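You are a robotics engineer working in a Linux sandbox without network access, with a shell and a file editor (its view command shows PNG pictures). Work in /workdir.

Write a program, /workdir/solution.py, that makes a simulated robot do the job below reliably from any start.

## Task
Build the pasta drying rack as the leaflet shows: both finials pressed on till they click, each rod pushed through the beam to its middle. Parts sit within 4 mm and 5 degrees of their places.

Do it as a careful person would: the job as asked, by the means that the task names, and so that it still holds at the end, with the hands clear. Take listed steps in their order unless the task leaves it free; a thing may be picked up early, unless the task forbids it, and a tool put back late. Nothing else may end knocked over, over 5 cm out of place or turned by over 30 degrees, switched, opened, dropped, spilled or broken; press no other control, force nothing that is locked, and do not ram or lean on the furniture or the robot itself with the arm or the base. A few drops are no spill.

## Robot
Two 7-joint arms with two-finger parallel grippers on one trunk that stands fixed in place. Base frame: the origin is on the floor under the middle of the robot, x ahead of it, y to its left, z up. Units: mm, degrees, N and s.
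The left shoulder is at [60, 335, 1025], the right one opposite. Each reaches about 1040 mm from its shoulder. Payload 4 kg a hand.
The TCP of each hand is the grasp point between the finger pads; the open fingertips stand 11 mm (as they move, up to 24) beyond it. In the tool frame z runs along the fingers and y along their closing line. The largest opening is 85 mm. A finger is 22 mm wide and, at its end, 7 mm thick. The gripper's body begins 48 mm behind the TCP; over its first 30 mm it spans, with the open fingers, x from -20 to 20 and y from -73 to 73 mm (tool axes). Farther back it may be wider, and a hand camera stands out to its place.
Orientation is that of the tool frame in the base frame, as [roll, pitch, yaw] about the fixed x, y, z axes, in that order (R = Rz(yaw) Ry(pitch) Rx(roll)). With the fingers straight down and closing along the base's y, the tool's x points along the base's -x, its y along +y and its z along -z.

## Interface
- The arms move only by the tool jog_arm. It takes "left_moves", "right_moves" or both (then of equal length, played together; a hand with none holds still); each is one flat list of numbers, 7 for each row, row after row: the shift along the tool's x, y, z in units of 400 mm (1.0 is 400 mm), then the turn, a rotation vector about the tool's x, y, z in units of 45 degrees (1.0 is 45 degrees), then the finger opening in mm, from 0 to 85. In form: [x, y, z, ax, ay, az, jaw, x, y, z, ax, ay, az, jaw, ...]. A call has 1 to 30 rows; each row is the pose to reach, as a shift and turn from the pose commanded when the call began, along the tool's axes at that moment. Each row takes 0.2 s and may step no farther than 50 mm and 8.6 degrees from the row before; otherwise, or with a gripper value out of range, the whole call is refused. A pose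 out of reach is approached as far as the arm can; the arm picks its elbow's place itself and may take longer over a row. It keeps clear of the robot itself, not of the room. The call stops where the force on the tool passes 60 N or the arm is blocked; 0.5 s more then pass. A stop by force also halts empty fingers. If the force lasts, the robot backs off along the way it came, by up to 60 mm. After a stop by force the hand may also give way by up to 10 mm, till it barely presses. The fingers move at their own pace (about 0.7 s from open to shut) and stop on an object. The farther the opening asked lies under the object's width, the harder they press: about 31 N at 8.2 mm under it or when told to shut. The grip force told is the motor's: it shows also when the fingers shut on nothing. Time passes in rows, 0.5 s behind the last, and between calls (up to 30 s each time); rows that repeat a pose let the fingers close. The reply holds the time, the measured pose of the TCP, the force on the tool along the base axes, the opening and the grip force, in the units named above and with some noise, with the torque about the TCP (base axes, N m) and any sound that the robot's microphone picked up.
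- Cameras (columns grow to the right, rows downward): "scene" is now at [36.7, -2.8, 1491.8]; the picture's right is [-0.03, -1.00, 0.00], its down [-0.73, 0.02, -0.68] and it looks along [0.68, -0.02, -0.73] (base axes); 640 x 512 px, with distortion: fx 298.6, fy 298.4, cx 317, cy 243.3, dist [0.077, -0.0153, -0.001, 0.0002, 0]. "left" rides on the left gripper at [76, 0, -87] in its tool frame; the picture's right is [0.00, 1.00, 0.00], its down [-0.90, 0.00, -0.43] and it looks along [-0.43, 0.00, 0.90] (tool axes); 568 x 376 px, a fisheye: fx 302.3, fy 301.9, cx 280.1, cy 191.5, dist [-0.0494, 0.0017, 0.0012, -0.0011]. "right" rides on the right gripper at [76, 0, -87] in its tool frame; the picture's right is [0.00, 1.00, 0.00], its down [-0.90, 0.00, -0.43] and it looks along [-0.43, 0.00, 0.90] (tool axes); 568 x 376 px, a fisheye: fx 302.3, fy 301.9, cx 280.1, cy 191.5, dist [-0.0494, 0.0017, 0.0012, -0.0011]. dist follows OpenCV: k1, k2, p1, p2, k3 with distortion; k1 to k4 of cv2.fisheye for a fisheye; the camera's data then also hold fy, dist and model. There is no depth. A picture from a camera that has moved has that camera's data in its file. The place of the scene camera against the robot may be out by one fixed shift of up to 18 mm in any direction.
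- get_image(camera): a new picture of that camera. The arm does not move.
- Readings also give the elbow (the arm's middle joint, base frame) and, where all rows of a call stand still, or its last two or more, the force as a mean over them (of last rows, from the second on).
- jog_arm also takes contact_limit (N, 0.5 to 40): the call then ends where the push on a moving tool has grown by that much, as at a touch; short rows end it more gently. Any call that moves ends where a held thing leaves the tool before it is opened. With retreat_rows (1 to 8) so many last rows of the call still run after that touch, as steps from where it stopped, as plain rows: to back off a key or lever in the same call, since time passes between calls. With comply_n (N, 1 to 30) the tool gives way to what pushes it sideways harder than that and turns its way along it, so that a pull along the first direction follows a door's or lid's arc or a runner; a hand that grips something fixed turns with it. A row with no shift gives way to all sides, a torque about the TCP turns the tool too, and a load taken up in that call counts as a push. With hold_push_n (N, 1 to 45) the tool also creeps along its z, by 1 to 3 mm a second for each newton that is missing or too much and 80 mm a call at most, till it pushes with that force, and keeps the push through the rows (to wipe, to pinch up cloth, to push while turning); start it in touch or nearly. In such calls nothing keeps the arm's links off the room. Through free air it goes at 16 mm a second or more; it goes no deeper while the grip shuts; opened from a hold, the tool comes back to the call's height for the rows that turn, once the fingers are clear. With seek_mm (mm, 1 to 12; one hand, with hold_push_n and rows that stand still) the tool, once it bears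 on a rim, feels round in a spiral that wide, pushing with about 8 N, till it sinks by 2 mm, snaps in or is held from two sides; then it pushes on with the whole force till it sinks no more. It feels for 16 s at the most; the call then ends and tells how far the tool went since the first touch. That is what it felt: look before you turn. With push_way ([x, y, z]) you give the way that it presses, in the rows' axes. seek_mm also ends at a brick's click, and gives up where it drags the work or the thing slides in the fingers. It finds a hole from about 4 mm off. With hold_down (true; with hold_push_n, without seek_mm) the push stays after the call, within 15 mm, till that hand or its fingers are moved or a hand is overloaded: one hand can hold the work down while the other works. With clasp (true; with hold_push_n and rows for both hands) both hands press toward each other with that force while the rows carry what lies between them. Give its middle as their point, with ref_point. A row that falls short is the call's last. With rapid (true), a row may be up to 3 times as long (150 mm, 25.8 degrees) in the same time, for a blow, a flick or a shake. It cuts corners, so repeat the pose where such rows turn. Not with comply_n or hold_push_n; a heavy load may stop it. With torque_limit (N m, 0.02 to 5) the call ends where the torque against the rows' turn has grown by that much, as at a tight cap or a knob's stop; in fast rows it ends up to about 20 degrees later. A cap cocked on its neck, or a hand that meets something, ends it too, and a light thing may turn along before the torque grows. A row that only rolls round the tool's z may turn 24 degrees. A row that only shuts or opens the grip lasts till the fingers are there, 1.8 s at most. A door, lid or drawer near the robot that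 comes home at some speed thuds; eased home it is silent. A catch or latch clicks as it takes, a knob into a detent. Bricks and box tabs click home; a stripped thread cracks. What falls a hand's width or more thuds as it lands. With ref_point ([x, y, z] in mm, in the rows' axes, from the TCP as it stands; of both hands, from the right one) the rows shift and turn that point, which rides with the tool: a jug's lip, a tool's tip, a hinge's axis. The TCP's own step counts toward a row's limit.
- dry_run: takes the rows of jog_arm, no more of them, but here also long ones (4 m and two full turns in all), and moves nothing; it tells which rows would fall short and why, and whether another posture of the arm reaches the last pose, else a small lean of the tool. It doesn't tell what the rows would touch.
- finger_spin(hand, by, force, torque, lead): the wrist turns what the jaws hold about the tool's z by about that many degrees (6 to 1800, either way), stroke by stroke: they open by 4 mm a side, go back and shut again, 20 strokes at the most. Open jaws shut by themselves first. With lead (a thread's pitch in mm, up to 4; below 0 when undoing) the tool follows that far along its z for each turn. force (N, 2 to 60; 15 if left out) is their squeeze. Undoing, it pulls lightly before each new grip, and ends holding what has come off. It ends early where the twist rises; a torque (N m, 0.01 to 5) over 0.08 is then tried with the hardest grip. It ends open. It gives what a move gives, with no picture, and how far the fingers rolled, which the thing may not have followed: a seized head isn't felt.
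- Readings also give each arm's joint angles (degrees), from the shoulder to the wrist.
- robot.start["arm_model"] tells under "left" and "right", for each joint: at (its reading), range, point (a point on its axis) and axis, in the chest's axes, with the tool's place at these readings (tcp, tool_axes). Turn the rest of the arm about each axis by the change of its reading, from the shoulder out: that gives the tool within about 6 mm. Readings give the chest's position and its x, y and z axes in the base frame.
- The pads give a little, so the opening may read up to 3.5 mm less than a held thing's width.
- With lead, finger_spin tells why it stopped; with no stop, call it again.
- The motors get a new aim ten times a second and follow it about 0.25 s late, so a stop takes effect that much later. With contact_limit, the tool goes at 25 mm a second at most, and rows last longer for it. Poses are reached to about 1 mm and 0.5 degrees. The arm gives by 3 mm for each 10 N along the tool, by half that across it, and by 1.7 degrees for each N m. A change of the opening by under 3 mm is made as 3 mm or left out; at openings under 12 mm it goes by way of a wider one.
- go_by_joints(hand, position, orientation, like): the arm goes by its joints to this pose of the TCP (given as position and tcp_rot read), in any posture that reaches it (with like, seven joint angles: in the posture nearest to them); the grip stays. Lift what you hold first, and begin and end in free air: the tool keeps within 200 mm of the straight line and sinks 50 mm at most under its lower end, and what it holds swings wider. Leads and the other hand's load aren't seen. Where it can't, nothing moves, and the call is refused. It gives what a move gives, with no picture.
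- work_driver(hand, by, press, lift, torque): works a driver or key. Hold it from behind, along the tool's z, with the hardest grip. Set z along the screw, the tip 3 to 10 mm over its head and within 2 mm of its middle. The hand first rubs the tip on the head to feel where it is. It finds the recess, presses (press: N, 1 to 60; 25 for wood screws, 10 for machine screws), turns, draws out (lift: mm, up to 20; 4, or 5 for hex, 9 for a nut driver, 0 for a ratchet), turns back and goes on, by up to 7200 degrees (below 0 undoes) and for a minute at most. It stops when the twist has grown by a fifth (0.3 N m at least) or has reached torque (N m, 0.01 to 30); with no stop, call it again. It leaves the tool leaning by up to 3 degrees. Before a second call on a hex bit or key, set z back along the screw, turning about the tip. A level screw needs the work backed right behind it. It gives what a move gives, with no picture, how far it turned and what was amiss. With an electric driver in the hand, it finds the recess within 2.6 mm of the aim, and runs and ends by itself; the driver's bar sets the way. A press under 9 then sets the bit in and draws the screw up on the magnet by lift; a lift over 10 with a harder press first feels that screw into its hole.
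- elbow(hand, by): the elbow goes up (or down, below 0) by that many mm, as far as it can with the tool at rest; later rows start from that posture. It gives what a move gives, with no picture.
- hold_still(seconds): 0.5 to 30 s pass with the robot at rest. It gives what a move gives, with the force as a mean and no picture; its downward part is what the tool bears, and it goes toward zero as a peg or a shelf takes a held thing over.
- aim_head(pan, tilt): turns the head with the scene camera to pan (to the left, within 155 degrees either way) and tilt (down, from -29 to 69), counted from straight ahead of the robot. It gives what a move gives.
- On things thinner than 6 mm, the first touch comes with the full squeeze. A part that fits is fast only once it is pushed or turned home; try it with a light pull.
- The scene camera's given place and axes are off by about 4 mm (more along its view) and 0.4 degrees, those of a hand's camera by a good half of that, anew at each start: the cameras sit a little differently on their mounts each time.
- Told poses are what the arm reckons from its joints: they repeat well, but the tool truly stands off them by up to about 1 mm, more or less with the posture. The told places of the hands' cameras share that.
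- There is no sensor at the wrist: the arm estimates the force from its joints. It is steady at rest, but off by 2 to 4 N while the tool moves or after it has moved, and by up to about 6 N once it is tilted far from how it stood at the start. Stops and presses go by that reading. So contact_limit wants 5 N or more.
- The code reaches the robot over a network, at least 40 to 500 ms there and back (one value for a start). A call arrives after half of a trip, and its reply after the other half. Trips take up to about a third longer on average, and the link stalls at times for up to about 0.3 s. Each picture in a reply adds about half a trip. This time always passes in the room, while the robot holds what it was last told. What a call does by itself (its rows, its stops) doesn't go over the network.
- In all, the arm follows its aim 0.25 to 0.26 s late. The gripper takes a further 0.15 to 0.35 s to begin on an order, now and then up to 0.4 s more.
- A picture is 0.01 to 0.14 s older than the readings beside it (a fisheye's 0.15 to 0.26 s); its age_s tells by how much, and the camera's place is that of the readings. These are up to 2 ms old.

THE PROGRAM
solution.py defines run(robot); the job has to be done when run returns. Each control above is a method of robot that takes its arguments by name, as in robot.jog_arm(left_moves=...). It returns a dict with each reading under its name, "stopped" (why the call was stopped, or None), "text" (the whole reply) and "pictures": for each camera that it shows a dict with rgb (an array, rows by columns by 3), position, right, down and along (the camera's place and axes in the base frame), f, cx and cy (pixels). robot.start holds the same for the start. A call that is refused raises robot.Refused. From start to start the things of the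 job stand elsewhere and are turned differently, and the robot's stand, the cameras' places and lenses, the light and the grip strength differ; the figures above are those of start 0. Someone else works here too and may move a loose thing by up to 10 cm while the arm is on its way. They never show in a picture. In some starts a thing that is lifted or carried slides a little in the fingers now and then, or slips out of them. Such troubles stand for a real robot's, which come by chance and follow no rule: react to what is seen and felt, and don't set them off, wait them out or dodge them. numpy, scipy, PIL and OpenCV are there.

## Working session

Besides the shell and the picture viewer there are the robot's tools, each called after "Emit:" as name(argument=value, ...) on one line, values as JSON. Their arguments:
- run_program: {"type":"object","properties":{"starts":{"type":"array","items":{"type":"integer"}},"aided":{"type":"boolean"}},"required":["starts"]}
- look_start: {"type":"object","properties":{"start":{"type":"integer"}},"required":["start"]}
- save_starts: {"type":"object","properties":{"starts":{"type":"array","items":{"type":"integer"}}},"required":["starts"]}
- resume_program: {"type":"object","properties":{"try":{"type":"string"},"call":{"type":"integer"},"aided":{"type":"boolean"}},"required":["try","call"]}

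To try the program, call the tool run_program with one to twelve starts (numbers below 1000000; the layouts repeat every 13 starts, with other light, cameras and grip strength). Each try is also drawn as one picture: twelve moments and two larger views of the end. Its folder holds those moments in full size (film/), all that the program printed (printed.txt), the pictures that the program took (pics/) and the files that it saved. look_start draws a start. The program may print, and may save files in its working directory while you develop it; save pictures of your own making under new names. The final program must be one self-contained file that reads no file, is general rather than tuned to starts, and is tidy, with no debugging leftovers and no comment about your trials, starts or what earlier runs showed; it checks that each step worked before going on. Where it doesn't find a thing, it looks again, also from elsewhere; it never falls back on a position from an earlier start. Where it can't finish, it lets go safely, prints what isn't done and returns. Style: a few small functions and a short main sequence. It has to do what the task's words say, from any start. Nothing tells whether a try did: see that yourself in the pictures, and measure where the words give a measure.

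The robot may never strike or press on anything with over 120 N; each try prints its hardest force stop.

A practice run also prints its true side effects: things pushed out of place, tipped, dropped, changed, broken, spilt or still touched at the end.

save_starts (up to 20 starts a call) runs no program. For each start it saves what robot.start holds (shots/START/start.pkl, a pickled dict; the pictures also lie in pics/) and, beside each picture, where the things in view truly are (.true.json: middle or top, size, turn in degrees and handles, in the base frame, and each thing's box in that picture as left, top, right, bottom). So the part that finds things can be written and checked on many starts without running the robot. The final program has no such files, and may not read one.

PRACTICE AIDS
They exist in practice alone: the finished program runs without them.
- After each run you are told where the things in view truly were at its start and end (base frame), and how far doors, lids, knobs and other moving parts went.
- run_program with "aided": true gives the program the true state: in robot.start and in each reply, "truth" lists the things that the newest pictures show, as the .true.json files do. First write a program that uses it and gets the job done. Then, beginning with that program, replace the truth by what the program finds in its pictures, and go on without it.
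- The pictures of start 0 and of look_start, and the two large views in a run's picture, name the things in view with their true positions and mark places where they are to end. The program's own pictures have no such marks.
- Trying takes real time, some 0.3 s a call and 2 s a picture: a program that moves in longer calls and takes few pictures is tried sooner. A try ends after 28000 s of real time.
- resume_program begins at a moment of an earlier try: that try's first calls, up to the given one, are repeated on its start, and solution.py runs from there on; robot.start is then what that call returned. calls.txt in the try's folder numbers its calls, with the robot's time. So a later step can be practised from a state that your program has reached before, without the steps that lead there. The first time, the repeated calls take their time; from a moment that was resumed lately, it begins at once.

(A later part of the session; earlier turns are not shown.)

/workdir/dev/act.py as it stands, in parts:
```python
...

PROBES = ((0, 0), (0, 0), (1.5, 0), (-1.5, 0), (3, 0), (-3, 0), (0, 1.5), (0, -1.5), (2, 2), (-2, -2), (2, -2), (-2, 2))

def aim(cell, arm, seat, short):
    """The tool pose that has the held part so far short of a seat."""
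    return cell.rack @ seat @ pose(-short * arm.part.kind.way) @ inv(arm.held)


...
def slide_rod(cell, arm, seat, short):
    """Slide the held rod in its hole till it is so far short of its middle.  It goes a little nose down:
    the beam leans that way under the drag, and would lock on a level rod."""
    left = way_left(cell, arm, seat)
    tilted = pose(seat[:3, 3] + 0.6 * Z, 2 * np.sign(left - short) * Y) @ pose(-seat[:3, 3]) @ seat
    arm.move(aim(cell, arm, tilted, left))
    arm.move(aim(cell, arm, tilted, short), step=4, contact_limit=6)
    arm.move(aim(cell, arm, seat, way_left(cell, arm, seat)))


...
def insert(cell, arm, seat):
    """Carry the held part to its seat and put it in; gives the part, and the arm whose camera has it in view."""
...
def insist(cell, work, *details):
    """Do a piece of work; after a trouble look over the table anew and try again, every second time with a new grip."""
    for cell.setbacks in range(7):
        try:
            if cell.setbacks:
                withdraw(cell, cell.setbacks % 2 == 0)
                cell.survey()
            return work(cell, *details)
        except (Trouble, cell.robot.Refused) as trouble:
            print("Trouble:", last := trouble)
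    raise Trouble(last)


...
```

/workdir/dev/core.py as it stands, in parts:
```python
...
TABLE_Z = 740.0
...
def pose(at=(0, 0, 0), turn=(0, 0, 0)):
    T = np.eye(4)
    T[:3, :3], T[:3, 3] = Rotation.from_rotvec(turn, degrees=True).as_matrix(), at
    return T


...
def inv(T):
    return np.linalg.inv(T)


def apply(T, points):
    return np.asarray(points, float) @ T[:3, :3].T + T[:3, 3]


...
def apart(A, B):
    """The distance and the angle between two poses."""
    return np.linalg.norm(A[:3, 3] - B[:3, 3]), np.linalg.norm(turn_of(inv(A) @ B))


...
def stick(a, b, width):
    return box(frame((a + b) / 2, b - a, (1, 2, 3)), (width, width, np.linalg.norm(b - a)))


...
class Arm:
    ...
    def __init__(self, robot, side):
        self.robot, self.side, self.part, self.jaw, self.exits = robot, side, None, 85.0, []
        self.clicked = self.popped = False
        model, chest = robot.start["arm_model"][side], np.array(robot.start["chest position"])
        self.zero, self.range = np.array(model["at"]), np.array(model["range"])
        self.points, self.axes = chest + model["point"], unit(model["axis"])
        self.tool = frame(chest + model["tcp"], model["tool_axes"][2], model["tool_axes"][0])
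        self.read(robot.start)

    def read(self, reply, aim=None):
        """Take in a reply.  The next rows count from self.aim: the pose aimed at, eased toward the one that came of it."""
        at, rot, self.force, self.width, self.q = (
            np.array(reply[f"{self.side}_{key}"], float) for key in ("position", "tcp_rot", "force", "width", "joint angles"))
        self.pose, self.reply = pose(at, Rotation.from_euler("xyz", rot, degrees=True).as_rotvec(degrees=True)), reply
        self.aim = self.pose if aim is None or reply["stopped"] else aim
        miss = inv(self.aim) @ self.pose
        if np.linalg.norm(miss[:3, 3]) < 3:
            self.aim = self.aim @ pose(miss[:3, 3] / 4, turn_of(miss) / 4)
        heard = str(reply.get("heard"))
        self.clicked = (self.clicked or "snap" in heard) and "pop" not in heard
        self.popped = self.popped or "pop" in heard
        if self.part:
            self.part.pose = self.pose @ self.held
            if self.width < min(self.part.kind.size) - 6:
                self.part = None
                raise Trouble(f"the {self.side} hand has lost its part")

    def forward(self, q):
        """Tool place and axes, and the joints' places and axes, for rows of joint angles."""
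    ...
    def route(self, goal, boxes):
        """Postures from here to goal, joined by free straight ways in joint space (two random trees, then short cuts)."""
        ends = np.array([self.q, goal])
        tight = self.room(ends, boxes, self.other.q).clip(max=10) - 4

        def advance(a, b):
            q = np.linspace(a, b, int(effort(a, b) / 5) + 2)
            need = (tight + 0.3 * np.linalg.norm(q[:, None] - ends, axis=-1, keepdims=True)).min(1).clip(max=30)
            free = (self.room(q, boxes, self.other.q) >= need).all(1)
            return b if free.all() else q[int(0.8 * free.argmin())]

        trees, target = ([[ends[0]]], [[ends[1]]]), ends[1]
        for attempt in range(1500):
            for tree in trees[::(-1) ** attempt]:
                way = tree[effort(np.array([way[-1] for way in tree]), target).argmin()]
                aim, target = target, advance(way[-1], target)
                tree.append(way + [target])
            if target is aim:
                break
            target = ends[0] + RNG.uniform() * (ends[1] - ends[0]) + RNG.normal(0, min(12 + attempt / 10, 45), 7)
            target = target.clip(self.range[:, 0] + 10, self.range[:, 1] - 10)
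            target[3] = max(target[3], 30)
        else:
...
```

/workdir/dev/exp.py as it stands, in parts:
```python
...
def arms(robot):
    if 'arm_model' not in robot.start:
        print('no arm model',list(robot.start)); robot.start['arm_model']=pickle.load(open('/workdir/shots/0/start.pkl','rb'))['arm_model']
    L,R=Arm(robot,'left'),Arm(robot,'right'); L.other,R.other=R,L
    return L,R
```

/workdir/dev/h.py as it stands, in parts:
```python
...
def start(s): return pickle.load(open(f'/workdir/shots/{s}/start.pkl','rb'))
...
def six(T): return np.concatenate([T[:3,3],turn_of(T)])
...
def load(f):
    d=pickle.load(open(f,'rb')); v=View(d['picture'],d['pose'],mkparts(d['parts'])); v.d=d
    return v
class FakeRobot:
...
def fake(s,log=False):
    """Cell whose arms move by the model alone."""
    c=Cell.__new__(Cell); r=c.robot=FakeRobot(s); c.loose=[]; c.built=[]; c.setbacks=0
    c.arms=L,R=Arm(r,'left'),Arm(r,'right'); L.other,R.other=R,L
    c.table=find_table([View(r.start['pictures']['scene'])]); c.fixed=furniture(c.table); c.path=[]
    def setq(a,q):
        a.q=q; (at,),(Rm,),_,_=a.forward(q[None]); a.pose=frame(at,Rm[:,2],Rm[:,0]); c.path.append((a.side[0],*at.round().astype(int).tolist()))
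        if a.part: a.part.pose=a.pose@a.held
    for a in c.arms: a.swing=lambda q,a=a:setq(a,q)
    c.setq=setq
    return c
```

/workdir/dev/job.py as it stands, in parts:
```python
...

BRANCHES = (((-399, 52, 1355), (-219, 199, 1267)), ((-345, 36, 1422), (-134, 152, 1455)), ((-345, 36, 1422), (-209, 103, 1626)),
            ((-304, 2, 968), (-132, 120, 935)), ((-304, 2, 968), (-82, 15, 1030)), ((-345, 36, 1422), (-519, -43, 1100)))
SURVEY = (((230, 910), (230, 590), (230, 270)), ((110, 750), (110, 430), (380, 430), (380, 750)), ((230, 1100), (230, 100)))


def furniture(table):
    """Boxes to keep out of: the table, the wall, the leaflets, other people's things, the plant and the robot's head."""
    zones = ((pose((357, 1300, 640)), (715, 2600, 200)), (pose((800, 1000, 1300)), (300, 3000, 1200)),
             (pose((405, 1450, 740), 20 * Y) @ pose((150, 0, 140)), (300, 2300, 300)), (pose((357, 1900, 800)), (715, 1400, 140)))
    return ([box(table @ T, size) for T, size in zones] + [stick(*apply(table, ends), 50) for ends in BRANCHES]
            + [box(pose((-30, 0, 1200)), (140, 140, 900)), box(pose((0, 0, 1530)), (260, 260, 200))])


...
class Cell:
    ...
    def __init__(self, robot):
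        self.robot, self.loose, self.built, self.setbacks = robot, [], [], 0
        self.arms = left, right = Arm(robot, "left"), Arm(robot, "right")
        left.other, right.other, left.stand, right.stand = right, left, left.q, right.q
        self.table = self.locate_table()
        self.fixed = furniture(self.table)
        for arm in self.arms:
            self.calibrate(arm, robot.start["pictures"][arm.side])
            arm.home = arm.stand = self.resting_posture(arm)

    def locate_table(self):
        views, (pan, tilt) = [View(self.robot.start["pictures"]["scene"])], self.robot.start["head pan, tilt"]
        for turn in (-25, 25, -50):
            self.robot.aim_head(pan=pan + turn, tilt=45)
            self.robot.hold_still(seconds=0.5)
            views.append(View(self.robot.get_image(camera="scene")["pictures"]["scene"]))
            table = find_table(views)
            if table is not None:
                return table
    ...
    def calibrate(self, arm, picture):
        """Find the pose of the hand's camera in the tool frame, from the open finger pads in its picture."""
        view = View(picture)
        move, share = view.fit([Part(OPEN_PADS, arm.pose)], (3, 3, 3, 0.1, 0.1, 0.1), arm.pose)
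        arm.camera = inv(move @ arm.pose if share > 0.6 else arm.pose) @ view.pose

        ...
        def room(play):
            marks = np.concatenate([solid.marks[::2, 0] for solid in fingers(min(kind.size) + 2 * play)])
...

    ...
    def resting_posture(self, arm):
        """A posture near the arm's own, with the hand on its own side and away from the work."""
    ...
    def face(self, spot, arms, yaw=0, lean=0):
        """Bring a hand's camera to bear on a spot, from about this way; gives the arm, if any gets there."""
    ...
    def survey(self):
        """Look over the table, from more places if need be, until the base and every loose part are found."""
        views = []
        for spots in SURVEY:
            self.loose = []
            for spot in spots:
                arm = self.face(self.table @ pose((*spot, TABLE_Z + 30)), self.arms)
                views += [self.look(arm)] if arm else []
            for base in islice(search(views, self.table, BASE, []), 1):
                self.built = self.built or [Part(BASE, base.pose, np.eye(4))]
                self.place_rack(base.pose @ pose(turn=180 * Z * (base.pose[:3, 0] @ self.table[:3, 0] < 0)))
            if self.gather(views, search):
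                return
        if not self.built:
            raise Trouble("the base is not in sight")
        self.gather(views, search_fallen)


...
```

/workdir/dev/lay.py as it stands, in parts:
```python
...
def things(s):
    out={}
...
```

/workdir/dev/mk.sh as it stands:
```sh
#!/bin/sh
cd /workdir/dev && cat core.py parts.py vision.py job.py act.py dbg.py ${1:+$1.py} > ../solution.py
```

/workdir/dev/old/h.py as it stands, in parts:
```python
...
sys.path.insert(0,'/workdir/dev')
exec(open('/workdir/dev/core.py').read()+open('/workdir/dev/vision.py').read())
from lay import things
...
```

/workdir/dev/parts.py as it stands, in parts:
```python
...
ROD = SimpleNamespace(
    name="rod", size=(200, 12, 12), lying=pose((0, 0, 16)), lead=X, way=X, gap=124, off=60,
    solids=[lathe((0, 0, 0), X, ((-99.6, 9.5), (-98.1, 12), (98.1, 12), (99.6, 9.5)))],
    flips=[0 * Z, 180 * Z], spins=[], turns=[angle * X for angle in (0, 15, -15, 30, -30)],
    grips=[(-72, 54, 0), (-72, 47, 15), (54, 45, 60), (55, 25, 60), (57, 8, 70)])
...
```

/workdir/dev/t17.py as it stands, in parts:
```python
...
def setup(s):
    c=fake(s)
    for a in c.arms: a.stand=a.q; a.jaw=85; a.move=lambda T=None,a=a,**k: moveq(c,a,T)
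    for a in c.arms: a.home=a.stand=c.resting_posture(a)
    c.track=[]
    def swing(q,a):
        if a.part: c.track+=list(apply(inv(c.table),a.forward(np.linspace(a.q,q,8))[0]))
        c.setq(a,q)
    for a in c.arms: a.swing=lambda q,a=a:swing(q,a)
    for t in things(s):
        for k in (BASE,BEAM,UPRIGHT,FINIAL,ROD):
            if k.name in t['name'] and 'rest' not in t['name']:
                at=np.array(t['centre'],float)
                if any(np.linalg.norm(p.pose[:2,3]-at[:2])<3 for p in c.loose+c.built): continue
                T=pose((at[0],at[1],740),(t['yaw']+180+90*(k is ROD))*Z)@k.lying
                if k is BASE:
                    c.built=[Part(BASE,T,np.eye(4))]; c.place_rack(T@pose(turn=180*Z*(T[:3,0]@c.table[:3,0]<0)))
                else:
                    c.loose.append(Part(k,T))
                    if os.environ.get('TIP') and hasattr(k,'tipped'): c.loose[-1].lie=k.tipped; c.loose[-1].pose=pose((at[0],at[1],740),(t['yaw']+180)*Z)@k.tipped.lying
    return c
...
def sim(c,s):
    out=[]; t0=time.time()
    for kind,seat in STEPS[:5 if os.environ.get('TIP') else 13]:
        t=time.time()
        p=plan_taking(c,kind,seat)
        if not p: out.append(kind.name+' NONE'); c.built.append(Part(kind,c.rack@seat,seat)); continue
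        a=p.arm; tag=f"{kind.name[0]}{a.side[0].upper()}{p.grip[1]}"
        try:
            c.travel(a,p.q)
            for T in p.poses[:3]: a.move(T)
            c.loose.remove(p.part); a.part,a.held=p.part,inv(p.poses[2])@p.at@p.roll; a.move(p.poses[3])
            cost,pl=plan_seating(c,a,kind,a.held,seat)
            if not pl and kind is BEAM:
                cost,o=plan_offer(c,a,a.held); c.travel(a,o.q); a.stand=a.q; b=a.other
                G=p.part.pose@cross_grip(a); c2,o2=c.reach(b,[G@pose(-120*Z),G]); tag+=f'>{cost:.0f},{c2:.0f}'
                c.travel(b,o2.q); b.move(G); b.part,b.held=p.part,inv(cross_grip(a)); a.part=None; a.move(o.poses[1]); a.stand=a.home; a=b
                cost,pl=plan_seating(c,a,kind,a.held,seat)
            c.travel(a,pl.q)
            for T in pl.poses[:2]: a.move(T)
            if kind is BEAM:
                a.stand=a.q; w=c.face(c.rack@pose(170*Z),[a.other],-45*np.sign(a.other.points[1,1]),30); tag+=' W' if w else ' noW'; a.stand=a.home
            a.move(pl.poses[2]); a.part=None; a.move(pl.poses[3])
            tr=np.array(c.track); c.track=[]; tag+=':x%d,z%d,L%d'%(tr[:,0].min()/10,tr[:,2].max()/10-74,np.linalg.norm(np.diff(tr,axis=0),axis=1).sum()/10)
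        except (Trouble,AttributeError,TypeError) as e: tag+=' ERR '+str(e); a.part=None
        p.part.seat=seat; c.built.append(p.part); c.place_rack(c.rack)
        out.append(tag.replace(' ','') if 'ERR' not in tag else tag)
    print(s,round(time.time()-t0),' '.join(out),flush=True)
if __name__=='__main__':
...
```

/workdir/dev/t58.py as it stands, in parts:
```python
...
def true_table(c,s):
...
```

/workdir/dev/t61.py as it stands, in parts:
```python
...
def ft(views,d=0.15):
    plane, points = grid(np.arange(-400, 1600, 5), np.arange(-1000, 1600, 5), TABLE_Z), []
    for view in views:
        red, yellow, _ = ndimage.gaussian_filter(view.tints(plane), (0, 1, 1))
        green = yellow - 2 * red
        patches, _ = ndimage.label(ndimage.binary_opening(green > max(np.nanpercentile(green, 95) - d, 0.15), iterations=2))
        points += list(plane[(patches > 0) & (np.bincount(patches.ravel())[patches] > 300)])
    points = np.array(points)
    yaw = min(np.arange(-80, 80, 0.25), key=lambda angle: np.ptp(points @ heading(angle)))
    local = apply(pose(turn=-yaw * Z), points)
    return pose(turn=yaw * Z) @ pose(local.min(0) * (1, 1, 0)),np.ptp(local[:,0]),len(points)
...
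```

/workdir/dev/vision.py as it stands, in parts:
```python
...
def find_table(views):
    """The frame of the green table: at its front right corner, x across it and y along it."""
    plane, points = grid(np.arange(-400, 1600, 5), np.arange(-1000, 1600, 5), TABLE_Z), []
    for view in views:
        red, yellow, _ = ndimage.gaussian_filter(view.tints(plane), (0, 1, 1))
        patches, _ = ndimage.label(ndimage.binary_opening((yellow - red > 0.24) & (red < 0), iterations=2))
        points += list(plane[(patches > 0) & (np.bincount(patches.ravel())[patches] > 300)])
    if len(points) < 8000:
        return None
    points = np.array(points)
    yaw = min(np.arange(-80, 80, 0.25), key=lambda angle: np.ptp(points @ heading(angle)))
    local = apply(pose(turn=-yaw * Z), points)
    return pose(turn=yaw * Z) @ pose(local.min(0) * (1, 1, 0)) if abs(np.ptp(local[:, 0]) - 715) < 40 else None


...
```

```bash
cd /workdir/dev; python - <<'E'
def sub(f,a,b):
    s=open(f).read(); assert s.count(a)==1,(f,a,s.count(a)); open(f,'w').write(s.replace(a,b))
sub('core.py',"        self.clicked = self.popped = False\n","        self.clicked = self.popped = self.brushed = False\n")
sub('core.py','''        self.popped = self.popped or "pop" in heard
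''','''        self.popped = self.popped or "pop" in heard
        self.brushed = self.brushed or "on something" in reply["text"]
''')
sub('vision.py','''        patches, _ = ndimage.label(ndimage.binary_opening((yellow - red > 0.24) & (red < 0), iterations=2))
''','''        green = yellow - 2 * red
        patches, _ = ndimage.label(ndimage.binary_opening(green > max(np.nanpercentile(green, 95), 0.3) - 0.15, iterations=2))
''')
s=open('job.py').read()
a=s.index('BRANCHES = '); b=s.index('SURVEY = ')
s=s[:a]+'''# In the table's frame: the ends of the near branches of the tree and of the post beside the robot; the places to look from.
POLES = (((-403, 65, 1369), (-225, 188, 1274)), ((-361, 98, 1443), (-262, 124, 1482)), ((-262, 124, 1482), (-160, 180, 1466)),
         ((-361, 98, 1443), (-238, 150, 1622)), ((-361, 98, 1443), (-507, -15, 1179)), ((-299, -8, 965), (-132, 120, 935)),
         ((-299, -8, 965), (-82, 15, 1030)), ((-955, -75, 0), (-955, -75, 2000)))
'''+s[b:]
open('job.py','w').write(s)
sub('job.py','''def furniture(table):
    """Boxes to keep out of: the table, the wall, the leaflets, other people's things, the plant and the robot's head."""''','''def furniture(table, berth):
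    """Boxes to keep out of: the table, the wall, the leaflets, other people's things, the poles and the robot's head."""''')
sub('job.py',"[stick(*apply(table, ends), 50) for ends in BRANCHES]","[stick(*apply(table, ends), 2 * berth) for ends in POLES]")
sub('job.py','''        self.table = self.locate_table()
        self.fixed = furniture(self.table)
        for arm in self.arms:
            self.calibrate(arm, robot.start["pictures"][arm.side])
            arm.home = arm.stand = self.resting_posture(arm)
''','''        for arm in self.arms:
            self.calibrate(arm, robot.start["pictures"][arm.side])
        self.arrange(self.locate_table(), 25)

    def arrange(self, table, berth):
        """Note the table's place and how wide to keep of the poles; and choose for the arms to rest wider still."""
        self.table, self.fixed = table, furniture(table, berth + 20)
        for arm in self.arms:
            arm.home = arm.stand = self.resting_posture(arm)
            arm.brushed = False
        self.berth, self.fixed = berth, furniture(table, berth)
''')
sub('job.py','''            for base in islice(''','''            table = None if self.built else find_table(views)
            if table is not None and apart(table, self.table)[0] < 60:
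                self.arrange(table @ pose(-TABLE_FACE * X), self.berth)
            for base in islice(''')
sub('job.py','''

def furniture(''','''TABLE_FACE = 15.0  # what the table's front face adds to its top as the head sees it, though not from above


def furniture(''')
sub('act.py','''        try:
            if cell.setbacks:
''','''        try:
            if any(arm.brushed for arm in cell.arms):
                cell.arrange(cell.table, min(cell.berth + 15, 55))
            if cell.setbacks:
''')
sub('act.py','''    """The tool pose that has the held part so far short of a seat."""
    return cell.rack @ seat @ pose(-short * arm.part.kind.way) @ inv(arm.held)''','''    """The tool pose that has the held part so far short of a seat.  A rod is aimed a little high, as it droops."""
    return cell.rack @ pose(Z * (arm.part.kind is ROD)) @ seat @ pose(-short * arm.part.kind.way) @ inv(arm.held)''')
sub('act.py',"pose(seat[:3, 3] + 0.6 * Z, 2 *","pose(seat[:3, 3], 2 *")
sub('act.py',"PROBES = ((0, 0), (0, 0), (1.5, 0), (-1.5, 0), (3, 0), (-3, 0), (0, 1.5), (0, -1.5), (2, 2), (-2, -2), (2, -2), (-2, 2))","PROBES = ((0, 0), (0, 0), (1.5, 0), (-1.5, 0), (0.5, 1.5), (0.5, -1.5), (3, 0), (-3, 0), (2, 2), (2, -2), (-2, -2), (-2, 2))")
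sub('h.py',"c.fixed=furniture(c.table)","c.berth=25; c.fixed=furniture(c.table,25)")
sub('t17.py','''    for a in c.arms: a.home=a.stand=c.resting_posture(a)
    c.track=[]''','''    c.arrange(c.table,25); c.track=[]; c.note=''
    from t58 import true_table
    TT=true_table(c,s); poles=furniture(TT,0)[4:12]''')
sub('t17.py','''        if a.part: c.track''','''        if a.side=='right': c.near.append(a.room(np.linspace(a.q,q,8)[1:],poles,a.other.q)[:,:8].min())
        if a.part: c.track''')
sub('t17.py','''    for t in things(s):''','''    c.near=[]; r0=c.arms[1].room(c.arms[1].q[None],poles,c.arms[0].q)[0,:8].min()
    c.note='start %d home %d '%(r0,c.arms[1].room(c.arms[1].home[None],poles,c.arms[0].q)[0,:8].min())
    for spot in SURVEY[0]:
        a=c.face(c.table@pose((*spot,TABLE_Z+30)),c.arms); c.note+=a.side[0] if a else '-'
    c.arrange(TT,int(os.environ.get('BERTH',25))); c.note+=' first %d home %d'%(min(c.near),c.arms[1].room(c.arms[1].home[None],poles,c.arms[0].q)[0,:8].min())+str([a.forward(a.home[None])[0][0,:2].astype(int).tolist() for a in c.arms]).replace(' ',''); c.near=[]
    for t in things(s):''')
sub('t17.py',"print(s,round(time.time()-t0),' '.join(out),flush=True)","print(c.note,round(time.time()-t0),'near %d'%min(c.near),' '.join(out),flush=True)")
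E
python -c "
import pickle;print(pickle.load(open('/workdir/shots/73/start.pkl','rb'))['text'][:200])"
export OMP_NUM_THREADS=1 OPENBLAS_NUM_THREADS=1; (python t17.py 0 1 2 3 4 5 6 73 > o1.txt 2>&1 &) ; python t17.py 7 8 9 10 11 12 64 70 > o2.txt 2>&1; sleep 25; cat o1.txt o2.txt | sed 's/:x[-0-9]*,z[0-9]*,L[0-9]*//g'
```

```text
t: 0.0
left_position: [489.0, 237.5, 1014.6]
left_tcp_rot: [180.0, 0.0, 180.0]
left_force: [0.0, 0.0, 0.0]
left_wrist_torque: [0.0, 0.0, 0.0]
left_width: 85.3
left_finger_force: 0.0
left_joint angles:
0 13 start -6 home 84 llr first -6 home 76[[331,357],[532,-522]] 25 near 31 uR32 uR32 bR10>33,21W fL35 fR35 rL54 rL54 rL47 rL47 rR47 rR47 rR25 rR45
1 13 start 73 home 125 lrr first 70 home 83[[405,400],[556,-530]] 19 near 46 uR32 uR32 bR10>69,18W fL35 fR35 rR54 rL54 rL54 rL54 rR54 rR54 rR54 rR54
2 13 start 37 home 88 llr first 42 home 77[[393,426],[429,-448]] 14 near 42 uR45 uR32 bR10>40,19W fL35 fL35 rR54 rR54 rL54 rL54 rR47 rR54 rR54 rR47
3 13 start 33 home 84 llr first 35 home 55[[391,431],[539,-525]] 17 near 35 uR32 uR32 bR10>50,20W fL35 fR35 rL47 rL54 rL54 rL54 rL54 rL54 rL54 rR45
4 13 start 89 home 108 lrr first 64 home 98[[315,566],[541,-533]] 15 near 37 uR32 uR32 bR45W fL35 fL35 rL54 rL54 rL54 rL54 rR54 rR54 rR54 rR54
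5 13 start 7 home 108 llr first 8 home 84[[339,336],[441,-475]] 17 near 31 uR45 uR32 bR30>56,16W fL35 fR35 rL54 rL54 rL54 rL54 rR47 rR54 rR47 rR47
6 13 start 28 home 76 llr first 31 home 90[[421,385],[471,-431]] 26 near 25 uR32 uR32 bR45W fL35 fR35 rL47 rL47 rR54 rR54 rR47 rR54 rR54 rR47
73 13 start 70 home 82 llr first 71 home 96[[489,437],[517,-430]] 25 near 49 uR32 uR32 bR10>38,17W fL35 fR35 rL54 rL54 rL54 rL54 rL54 rR45 rR45 rR45
7 13 start 25 home 74 llr first 31 home 86[[450,390],[540,-623]] 17 near 33 uR32 uR32 bR10>36,17W fL35 fR35 rR54 rL54 rL54 rL54 rL54 rR47 rR47 rR25
8 13 start 4 home 77 llr first 7 home 94[[494,425],[512,-434]] 20 near 36 uR32 uR32 bR30>52,18W fL35 fR35 rL54 rL54 rL54 rL54 rL54 rR45 rR45 rR45
9 13 start 50 home 83 llr first 44 home 85[[372,366],[544,-468]] 14 near 45 uR32 uR45 bL45W fL35 fR35 rL54 rL54 rL54 rL54 rR47 rR54 rR54 rR54
10 13 start 187 home 71 lrr first 71 home 82[[504,402],[464,-531]] 24 near 48 uR32 uR32 bR45W fL35 fL35 rR54 rR54 rR54 rR54 rR25 rR25 rR25 rR25
11 13 start 38 home 74 lrr first 41 home 73[[384,348],[426,-441]] 17 near 46 uR32 uR45 bL45W fL35 fR35 rL47 rL47 rL47 rL47 rL54 rL47 rL54 rL54
12 13 start 44 home 130 lll first 40 home 119[[604,103],[170,-338]] 30 near 53 uL32 uL32 bL30W fL35 fL35 rL25 rL25 rL25 rL25 rL25 rL47 rL54 rL54
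64 13 start 2 home 120 lll first 3 home 96[[599,106],[176,-391]] 28 near 69 uL32 uL32 bL30W fL35 fL35 rL25 rL25 rL25 rL25 rL25 rL47 rL54 rL54
Traceback (most recent call last):
  File "/workdir/dev/t17.py", line 62, in <module>
    c=setup(s); print(s,len(c.loose),end=' '); sim(c,s)
  File "/workdir/dev/t17.py", line 17, in setup
    a=c.face(c.table@pose((*spot,TABLE_Z+30)),c.arms); c.note+=a.side[0] if a else '-'
  File "<string>", line 771, in face
  File "<string>", line 744, in travel
  File "<string>", line 222, in travel
  File "<string>", line 208, in route
h.Trouble: the right arm finds no free way
```

Emit:
save_starts(starts=[200,201,202,203,204,205,206,207,208,209,210,211,212,213,214,215,216,217,218,219])

```text
shots/200: start.pkl, pics/000_scene.true.json, pics/000_right.true.json, pics/000_left.true.json
shots/201: start.pkl, pics/000_scene.true.json, pics/000_right.true.json, pics/000_left.true.json
shots/202: start.pkl, pics/000_scene.true.json, pics/000_right.true.json, pics/000_left.true.json
shots/203: start.pkl, pics/000_scene.true.json, pics/000_right.true.json, pics/000_left.true.json
shots/204: start.pkl, pics/000_scene.true.json, pics/000_right.true.json, pics/000_left.true.json
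shots/205: start.pkl, pics/000_scene.true.json, pics/000_right.true.json, pics/000_left.true.json
shots/206: start.pkl, pics/000_scene.true.json, pics/000_right.true.json, pics/000_left.true.json
shots/207: start.pkl, pics/000_scene.true.json, pics/000_right.true.json, pics/000_left.true.json
shots/208: start.pkl, pics/000_scene.true.json, pics/000_right.true.json, pics/000_left.true.json
shots/209: start.pkl, pics/000_scene.true.json, pics/000_right.true.json, pics/000_left.true.json
shots/210: start.pkl, pics/000_scene.true.json, pics/000_right.true.json, pics/000_left.true.json
shots/211: start.pkl, pics/000_scene.true.json, pics/000_right.true.json, pics/000_left.true.json
shots/212: start.pkl, pics/000_scene.true.json, pics/000_right.true.json, pics/000_left.true.json
shots/213: start.pkl, pics/000_scene.true.json, pics/000_right.true.json, pics/000_left.true.json
shots/214: start.pkl, pics/000_scene.true.json, pics/000_right.true.json, pics/000_left.true.json
shots/215: start.pkl, pics/000_scene.true.json, pics/000_right.true.json, pics/000_left.true.json
shots/216: start.pkl, pics/000_scene.true.json, pics/000_right.true.json, pics/000_left.true.json
shots/217: start.pkl, pics/000_scene.true.json, pics/000_right.true.json, pics/000_left.true.json
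shots/218: start.pkl, pics/000_scene.true.json, pics/000_right.true.json, pics/000_left.true.json
shots/219: start.pkl, pics/000_scene.true.json, pics/000_right.true.json, pics/000_left.true.json
```

Emit:
save_starts(starts=[220,221,222,223,224,225,226,227,228,229,230,231,232,233,234,235,236,237,238,239])

```text
shots/220: start.pkl, pics/000_scene.true.json, pics/000_right.true.json, pics/000_left.true.json
shots/221: start.pkl, pics/000_scene.true.json, pics/000_right.true.json, pics/000_left.true.json
shots/222: start.pkl, pics/000_scene.true.json, pics/000_right.true.json, pics/000_left.true.json
shots/223: start.pkl, pics/000_scene.true.json, pics/000_right.true.json, pics/000_left.true.json
shots/224: start.pkl, pics/000_scene.true.json, pics/000_right.true.json, pics/000_left.true.json
shots/225: start.pkl, pics/000_scene.true.json, pics/000_right.true.json, pics/000_left.true.json
shots/226: start.pkl, pics/000_scene.true.json, pics/000_right.true.json, pics/000_left.true.json
shots/227: start.pkl, pics/000_scene.true.json, pics/000_right.true.json, pics/000_left.true.json
shots/228: start.pkl, pics/000_scene.true.json, pics/000_right.true.json, pics/000_left.true.json
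shots/229: start.pkl, pics/000_scene.true.json, pics/000_right.true.json, pics/000_left.true.json
shots/230: start.pkl, pics/000_scene.true.json, pics/000_right.true.json, pics/000_left.true.json
shots/231: start.pkl, pics/000_scene.true.json, pics/000_right.true.json, pics/000_left.true.json
shots/232: start.pkl, pics/000_scene.true.json, pics/000_right.true.json, pics/000_left.true.json
shots/233: start.pkl, pics/000_scene.true.json, pics/000_right.true.json, pics/000_left.true.json
shots/234: start.pkl, pics/000_scene.true.json, pics/000_right.true.json, pics/000_left.true.json
shots/235: start.pkl, pics/000_scene.true.json, pics/000_right.true.json, pics/000_left.true.json
shots/236: start.pkl, pics/000_scene.true.json, pics/000_right.true.json, pics/000_left.true.json
shots/237: start.pkl, pics/000_scene.true.json, pics/000_right.true.json, pics/000_left.true.json
shots/238: start.pkl, pics/000_scene.true.json, pics/000_right.true.json, pics/000_left.true.json
shots/239: start.pkl, pics/000_scene.true.json, pics/000_right.true.json, pics/000_left.true.json
```

```bash
cd /workdir/dev; cat > t62.py <<'E'
from h import *
from t58 import true_table
for s in map(int,sys.argv[1:]):
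    c=fake(s); TT=true_table(c,s); poles=furniture(TT,0)[4:12]; R=c.arms[1]; t=time.time()
    for a in c.arms: a.stand=a.q; a.jaw=85
    near=[]
    def swing(q,a):
        if a is R: near.extend(a.room(np.linspace(a.q,q,25),poles,a.other.q)[:,:8].min(1))
        c.setq(a,q)
    for a in c.arms: a.swing=lambda q,a=a:swing(q,a)
    r0=R.room(R.q[None],c.fixed,c.arms[0].q)[0]; q0=R.q
    c.arrange(c.table,25); note=''
    try:
        for spot in SURVEY[0]:
            a=c.face(c.table@pose((*spot,TABLE_Z+30)),c.arms); note+=a.side[0] if a else '-'
    except Trouble as e: note+=' FAIL '+str(r0.round())+str(q0)
    if not near or min(near)<25 or 'FAIL' in note or time.time()-t>6: print(s,s%13,six(inv(TT)@c.table)[:2].round(),'model %d'%r0.min(),'true start %d min %d'%(near[0],min(near)) if near else '',note,'%.0fs'%(time.time()-t),flush=True)
E
export OMP_NUM_THREADS=1 OPENBLAS_NUM_THREADS=1; python t62.py $(ls ../shots | awk '$1%2') > o1.txt 2>&1 & python t62.py $(ls ../shots | awk '$1%2==0') > o2.txt 2>&1; wait; cat o1.txt o2.txt
```

```text
203 8 [ 9. 19.] model -41 true start 6 min 6 llr 1s
205 10 [  9. -11.] model -10 true start 11 min 11 lrr 1s
215 7 [  6. -14.] model -12 true start 7 min 7 lrr 1s
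229 8 [-12.  -6.] model -30 true start 4 min 4 llr 1s
233 12 [4. 8.] model -9 true start 24 min 24 lll 1s
43 4 [ 4. 14.] model -34 true start -8 min -9 lrr 1s
47 8 [-3. -6.] model -25 true start 6 min 6 llr 1s
5 5 [-2. 29.] model -35 true start 7 min 7 llr 1s
71 6 [19. -1.] model -41 true start -12 min -12 llr 1s
0 0 [-3.  6.] model -41 true start -6 min -6 llr 2s
202 7 [ 4. 14.] model -21 true start 24 min 24 llr 1s
216 8 [ -6. -11.] model -6 true start 21 min 21 lrr 1s
218 10 [-6.  4.] model -31 true start 8 min 8 llr 1s
222 1 [-1.  8.] model -19 true start 20 min 20 lrr 1s
226 5 [-1. 14.] model -31 true start 14 min 14 lrr 1s
228 7 [ 9. 14.] model -33 true start 10 min 10 lrr 1s
38 12 [-3. -6.] model -1 true start 27 min 18 lll 0s
56 4 [-2. 11.] model -26 true start 4 min 4 llr 1s
62 10 [14. -1.] model -18 true start 10 min 10 llr 1s
64 12 [ 4. 22.] model -40 true start 2 min 2 lll 0s
70 5 [ 4. 19.] model -32 true start -9 min -13 llr 4s
8 8 [ 4. -6.] model -23 true start 4 min 4 llr 1s
```

```bash
cd /workdir/dev; python - <<'E'
def sub(f,a,b):
    s=open(f).read(); assert s.count(a)==1,(f,a,s.count(a)); open(f,'w').write(s.replace(a,b))
sub('core.py','''        """Postures from here to goal, joined by free straight ways in joint space (two random trees, then short cuts)."""''',
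'''        """Postures from here to goal, joined by free straight ways in joint space (two random trees, then short cuts).
        Where an end is in a tight place, the room has to grow with the distance from it."""''')
sub('core.py',"need = (tight + 0.3 * np.linalg","need = (tight + growth * np.linalg")
sub('core.py','''        for attempt in range(1500):
            for tree''','''        for attempt in range(1500):
            growth = 0.3 if attempt < 300 else 100 / attempt
            for tree''')
E
export OMP_NUM_THREADS=1 OPENBLAS_NUM_THREADS=1; python t62.py 70 70 70 70 70 70 70 70 70 70 70 70 > o1.txt 2>&1 & python t62.py 71 71 71 43 43 43 0 0 0 5 5 5 64 64 64 203 203 203 > o2.txt 2>&1; wait; cat o1.txt o2.txt; python - <<'E'
import sys; sys.path.insert(0,'/workdir/dev')
from h import *
from t58 import true_table
c=fake(70); R=c.arms[1]; TT=true_table(c,70); print(R.q,apply(inv(TT),R.forward(R.q[None])[2][0]).round(), R.room(R.q[None],c.fixed,c.arms[0].q)[0].round())
E
```

```text
70 5 [ 4. 19.] model -32 true start -9 min -20 lrr 3s
70 5 [ 4. 19.] model -32 true start -9 min -16 lrr 2s
70 5 [ 4. 19.] model -32 true start -9 min -11 lrr 2s
70 5 [ 4. 19.] model -32 true start -9 min -21 lrr 3s
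70 5 [ 4. 19.] model -32 true start -9 min -16 llr 3s
70 5 [ 4. 19.] model -32 true start -9 min -15 llr 3s
70 5 [ 4. 19.] model -32 true start -9 min -13 llr 3s
70 5 [ 4. 19.] model -32 true start -9 min -13 llr 3s
70 5 [ 4. 19.] model -32 true start -9 min -11 llr 3s
70 5 [ 4. 19.] model -32 true start -9 min -15 lrr 3s
70 5 [ 4. 19.] model -32 true start -9 min -11 llr 3s
70 5 [ 4. 19.] model -32 true start -9 min -18 llr 4s
71 6 [19. -1.] model -41 true start -12 min -12 llr 1s
71 6 [19. -1.] model -41 true start -12 min -12 llr 1s
71 6 [19. -1.] model -41 true start -12 min -12 llr 1s
43 4 [ 4. 14.] model -34 true start -8 min -8 llr 1s
43 4 [ 4. 14.] model -34 true start -8 min -8 llr 1s
43 4 [ 4. 14.] model -34 true start -8 min -8 lrr 1s
0 0 [-3.  6.] model -41 true start -6 min -6 llr 3s
0 0 [-3.  6.] model -41 true start -6 min -6 llr 2s
0 0 [-3.  6.] model -41 true start -6 min -6 llr 3s
5 5 [-2. 29.] model -35 true start 7 min 7 lrr 1s
5 5 [-2. 29.] model -35 true start 7 min 7 lrr 1s
5 5 [-2. 29.] model -35 true start 7 min 7 lrr 1s
64 12 [ 4. 22.] model -40 true start 2 min 2 lll 0s
64 12 [ 4. 22.] model -40 true start 2 min 2 lll 0s
64 12 [ 4. 22.] model -40 true start 2 min 2 lll 0s
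203 8 [ 9. 19.] model -41 true start 6 min 6 llr 1s
203 8 [ 9. 19.] model -41 true start 6 min 6 llr 1s
203 8 [ 9. 19.] model -41 true start 6 min 6 llr 1s
[ -51.3   23.9   -3.9   81.6    1.8   74.7 -133. ] [[-416.  319.  896.]
 [-420.  316. 1025.]
 [-372.  245. 1217.]
 [-314.  183. 1409.]
 [-173.   39. 1354.]
 [-104.  -36. 1326.]
 [-104.  -35. 1158.]] [263. 689. 632. 969. -33. -19.  -2.  -8.  -6.  90. -27. 551. 223. 261. 548.]
```

```bash
cd /workdir/dev; sh mk.sh; python -c "
import ast;ast.parse(open('/workdir/solution.py').read())"; ls ../runs/031_start62/pics | head -8; cat ../runs/031_start62/printed.txt
```

```text
000_left.json
000_left.png
000_right.json
000_right.png
000_scene.json
000_scene.png
003_scene.json
003_scene.png
The rack is built.
```

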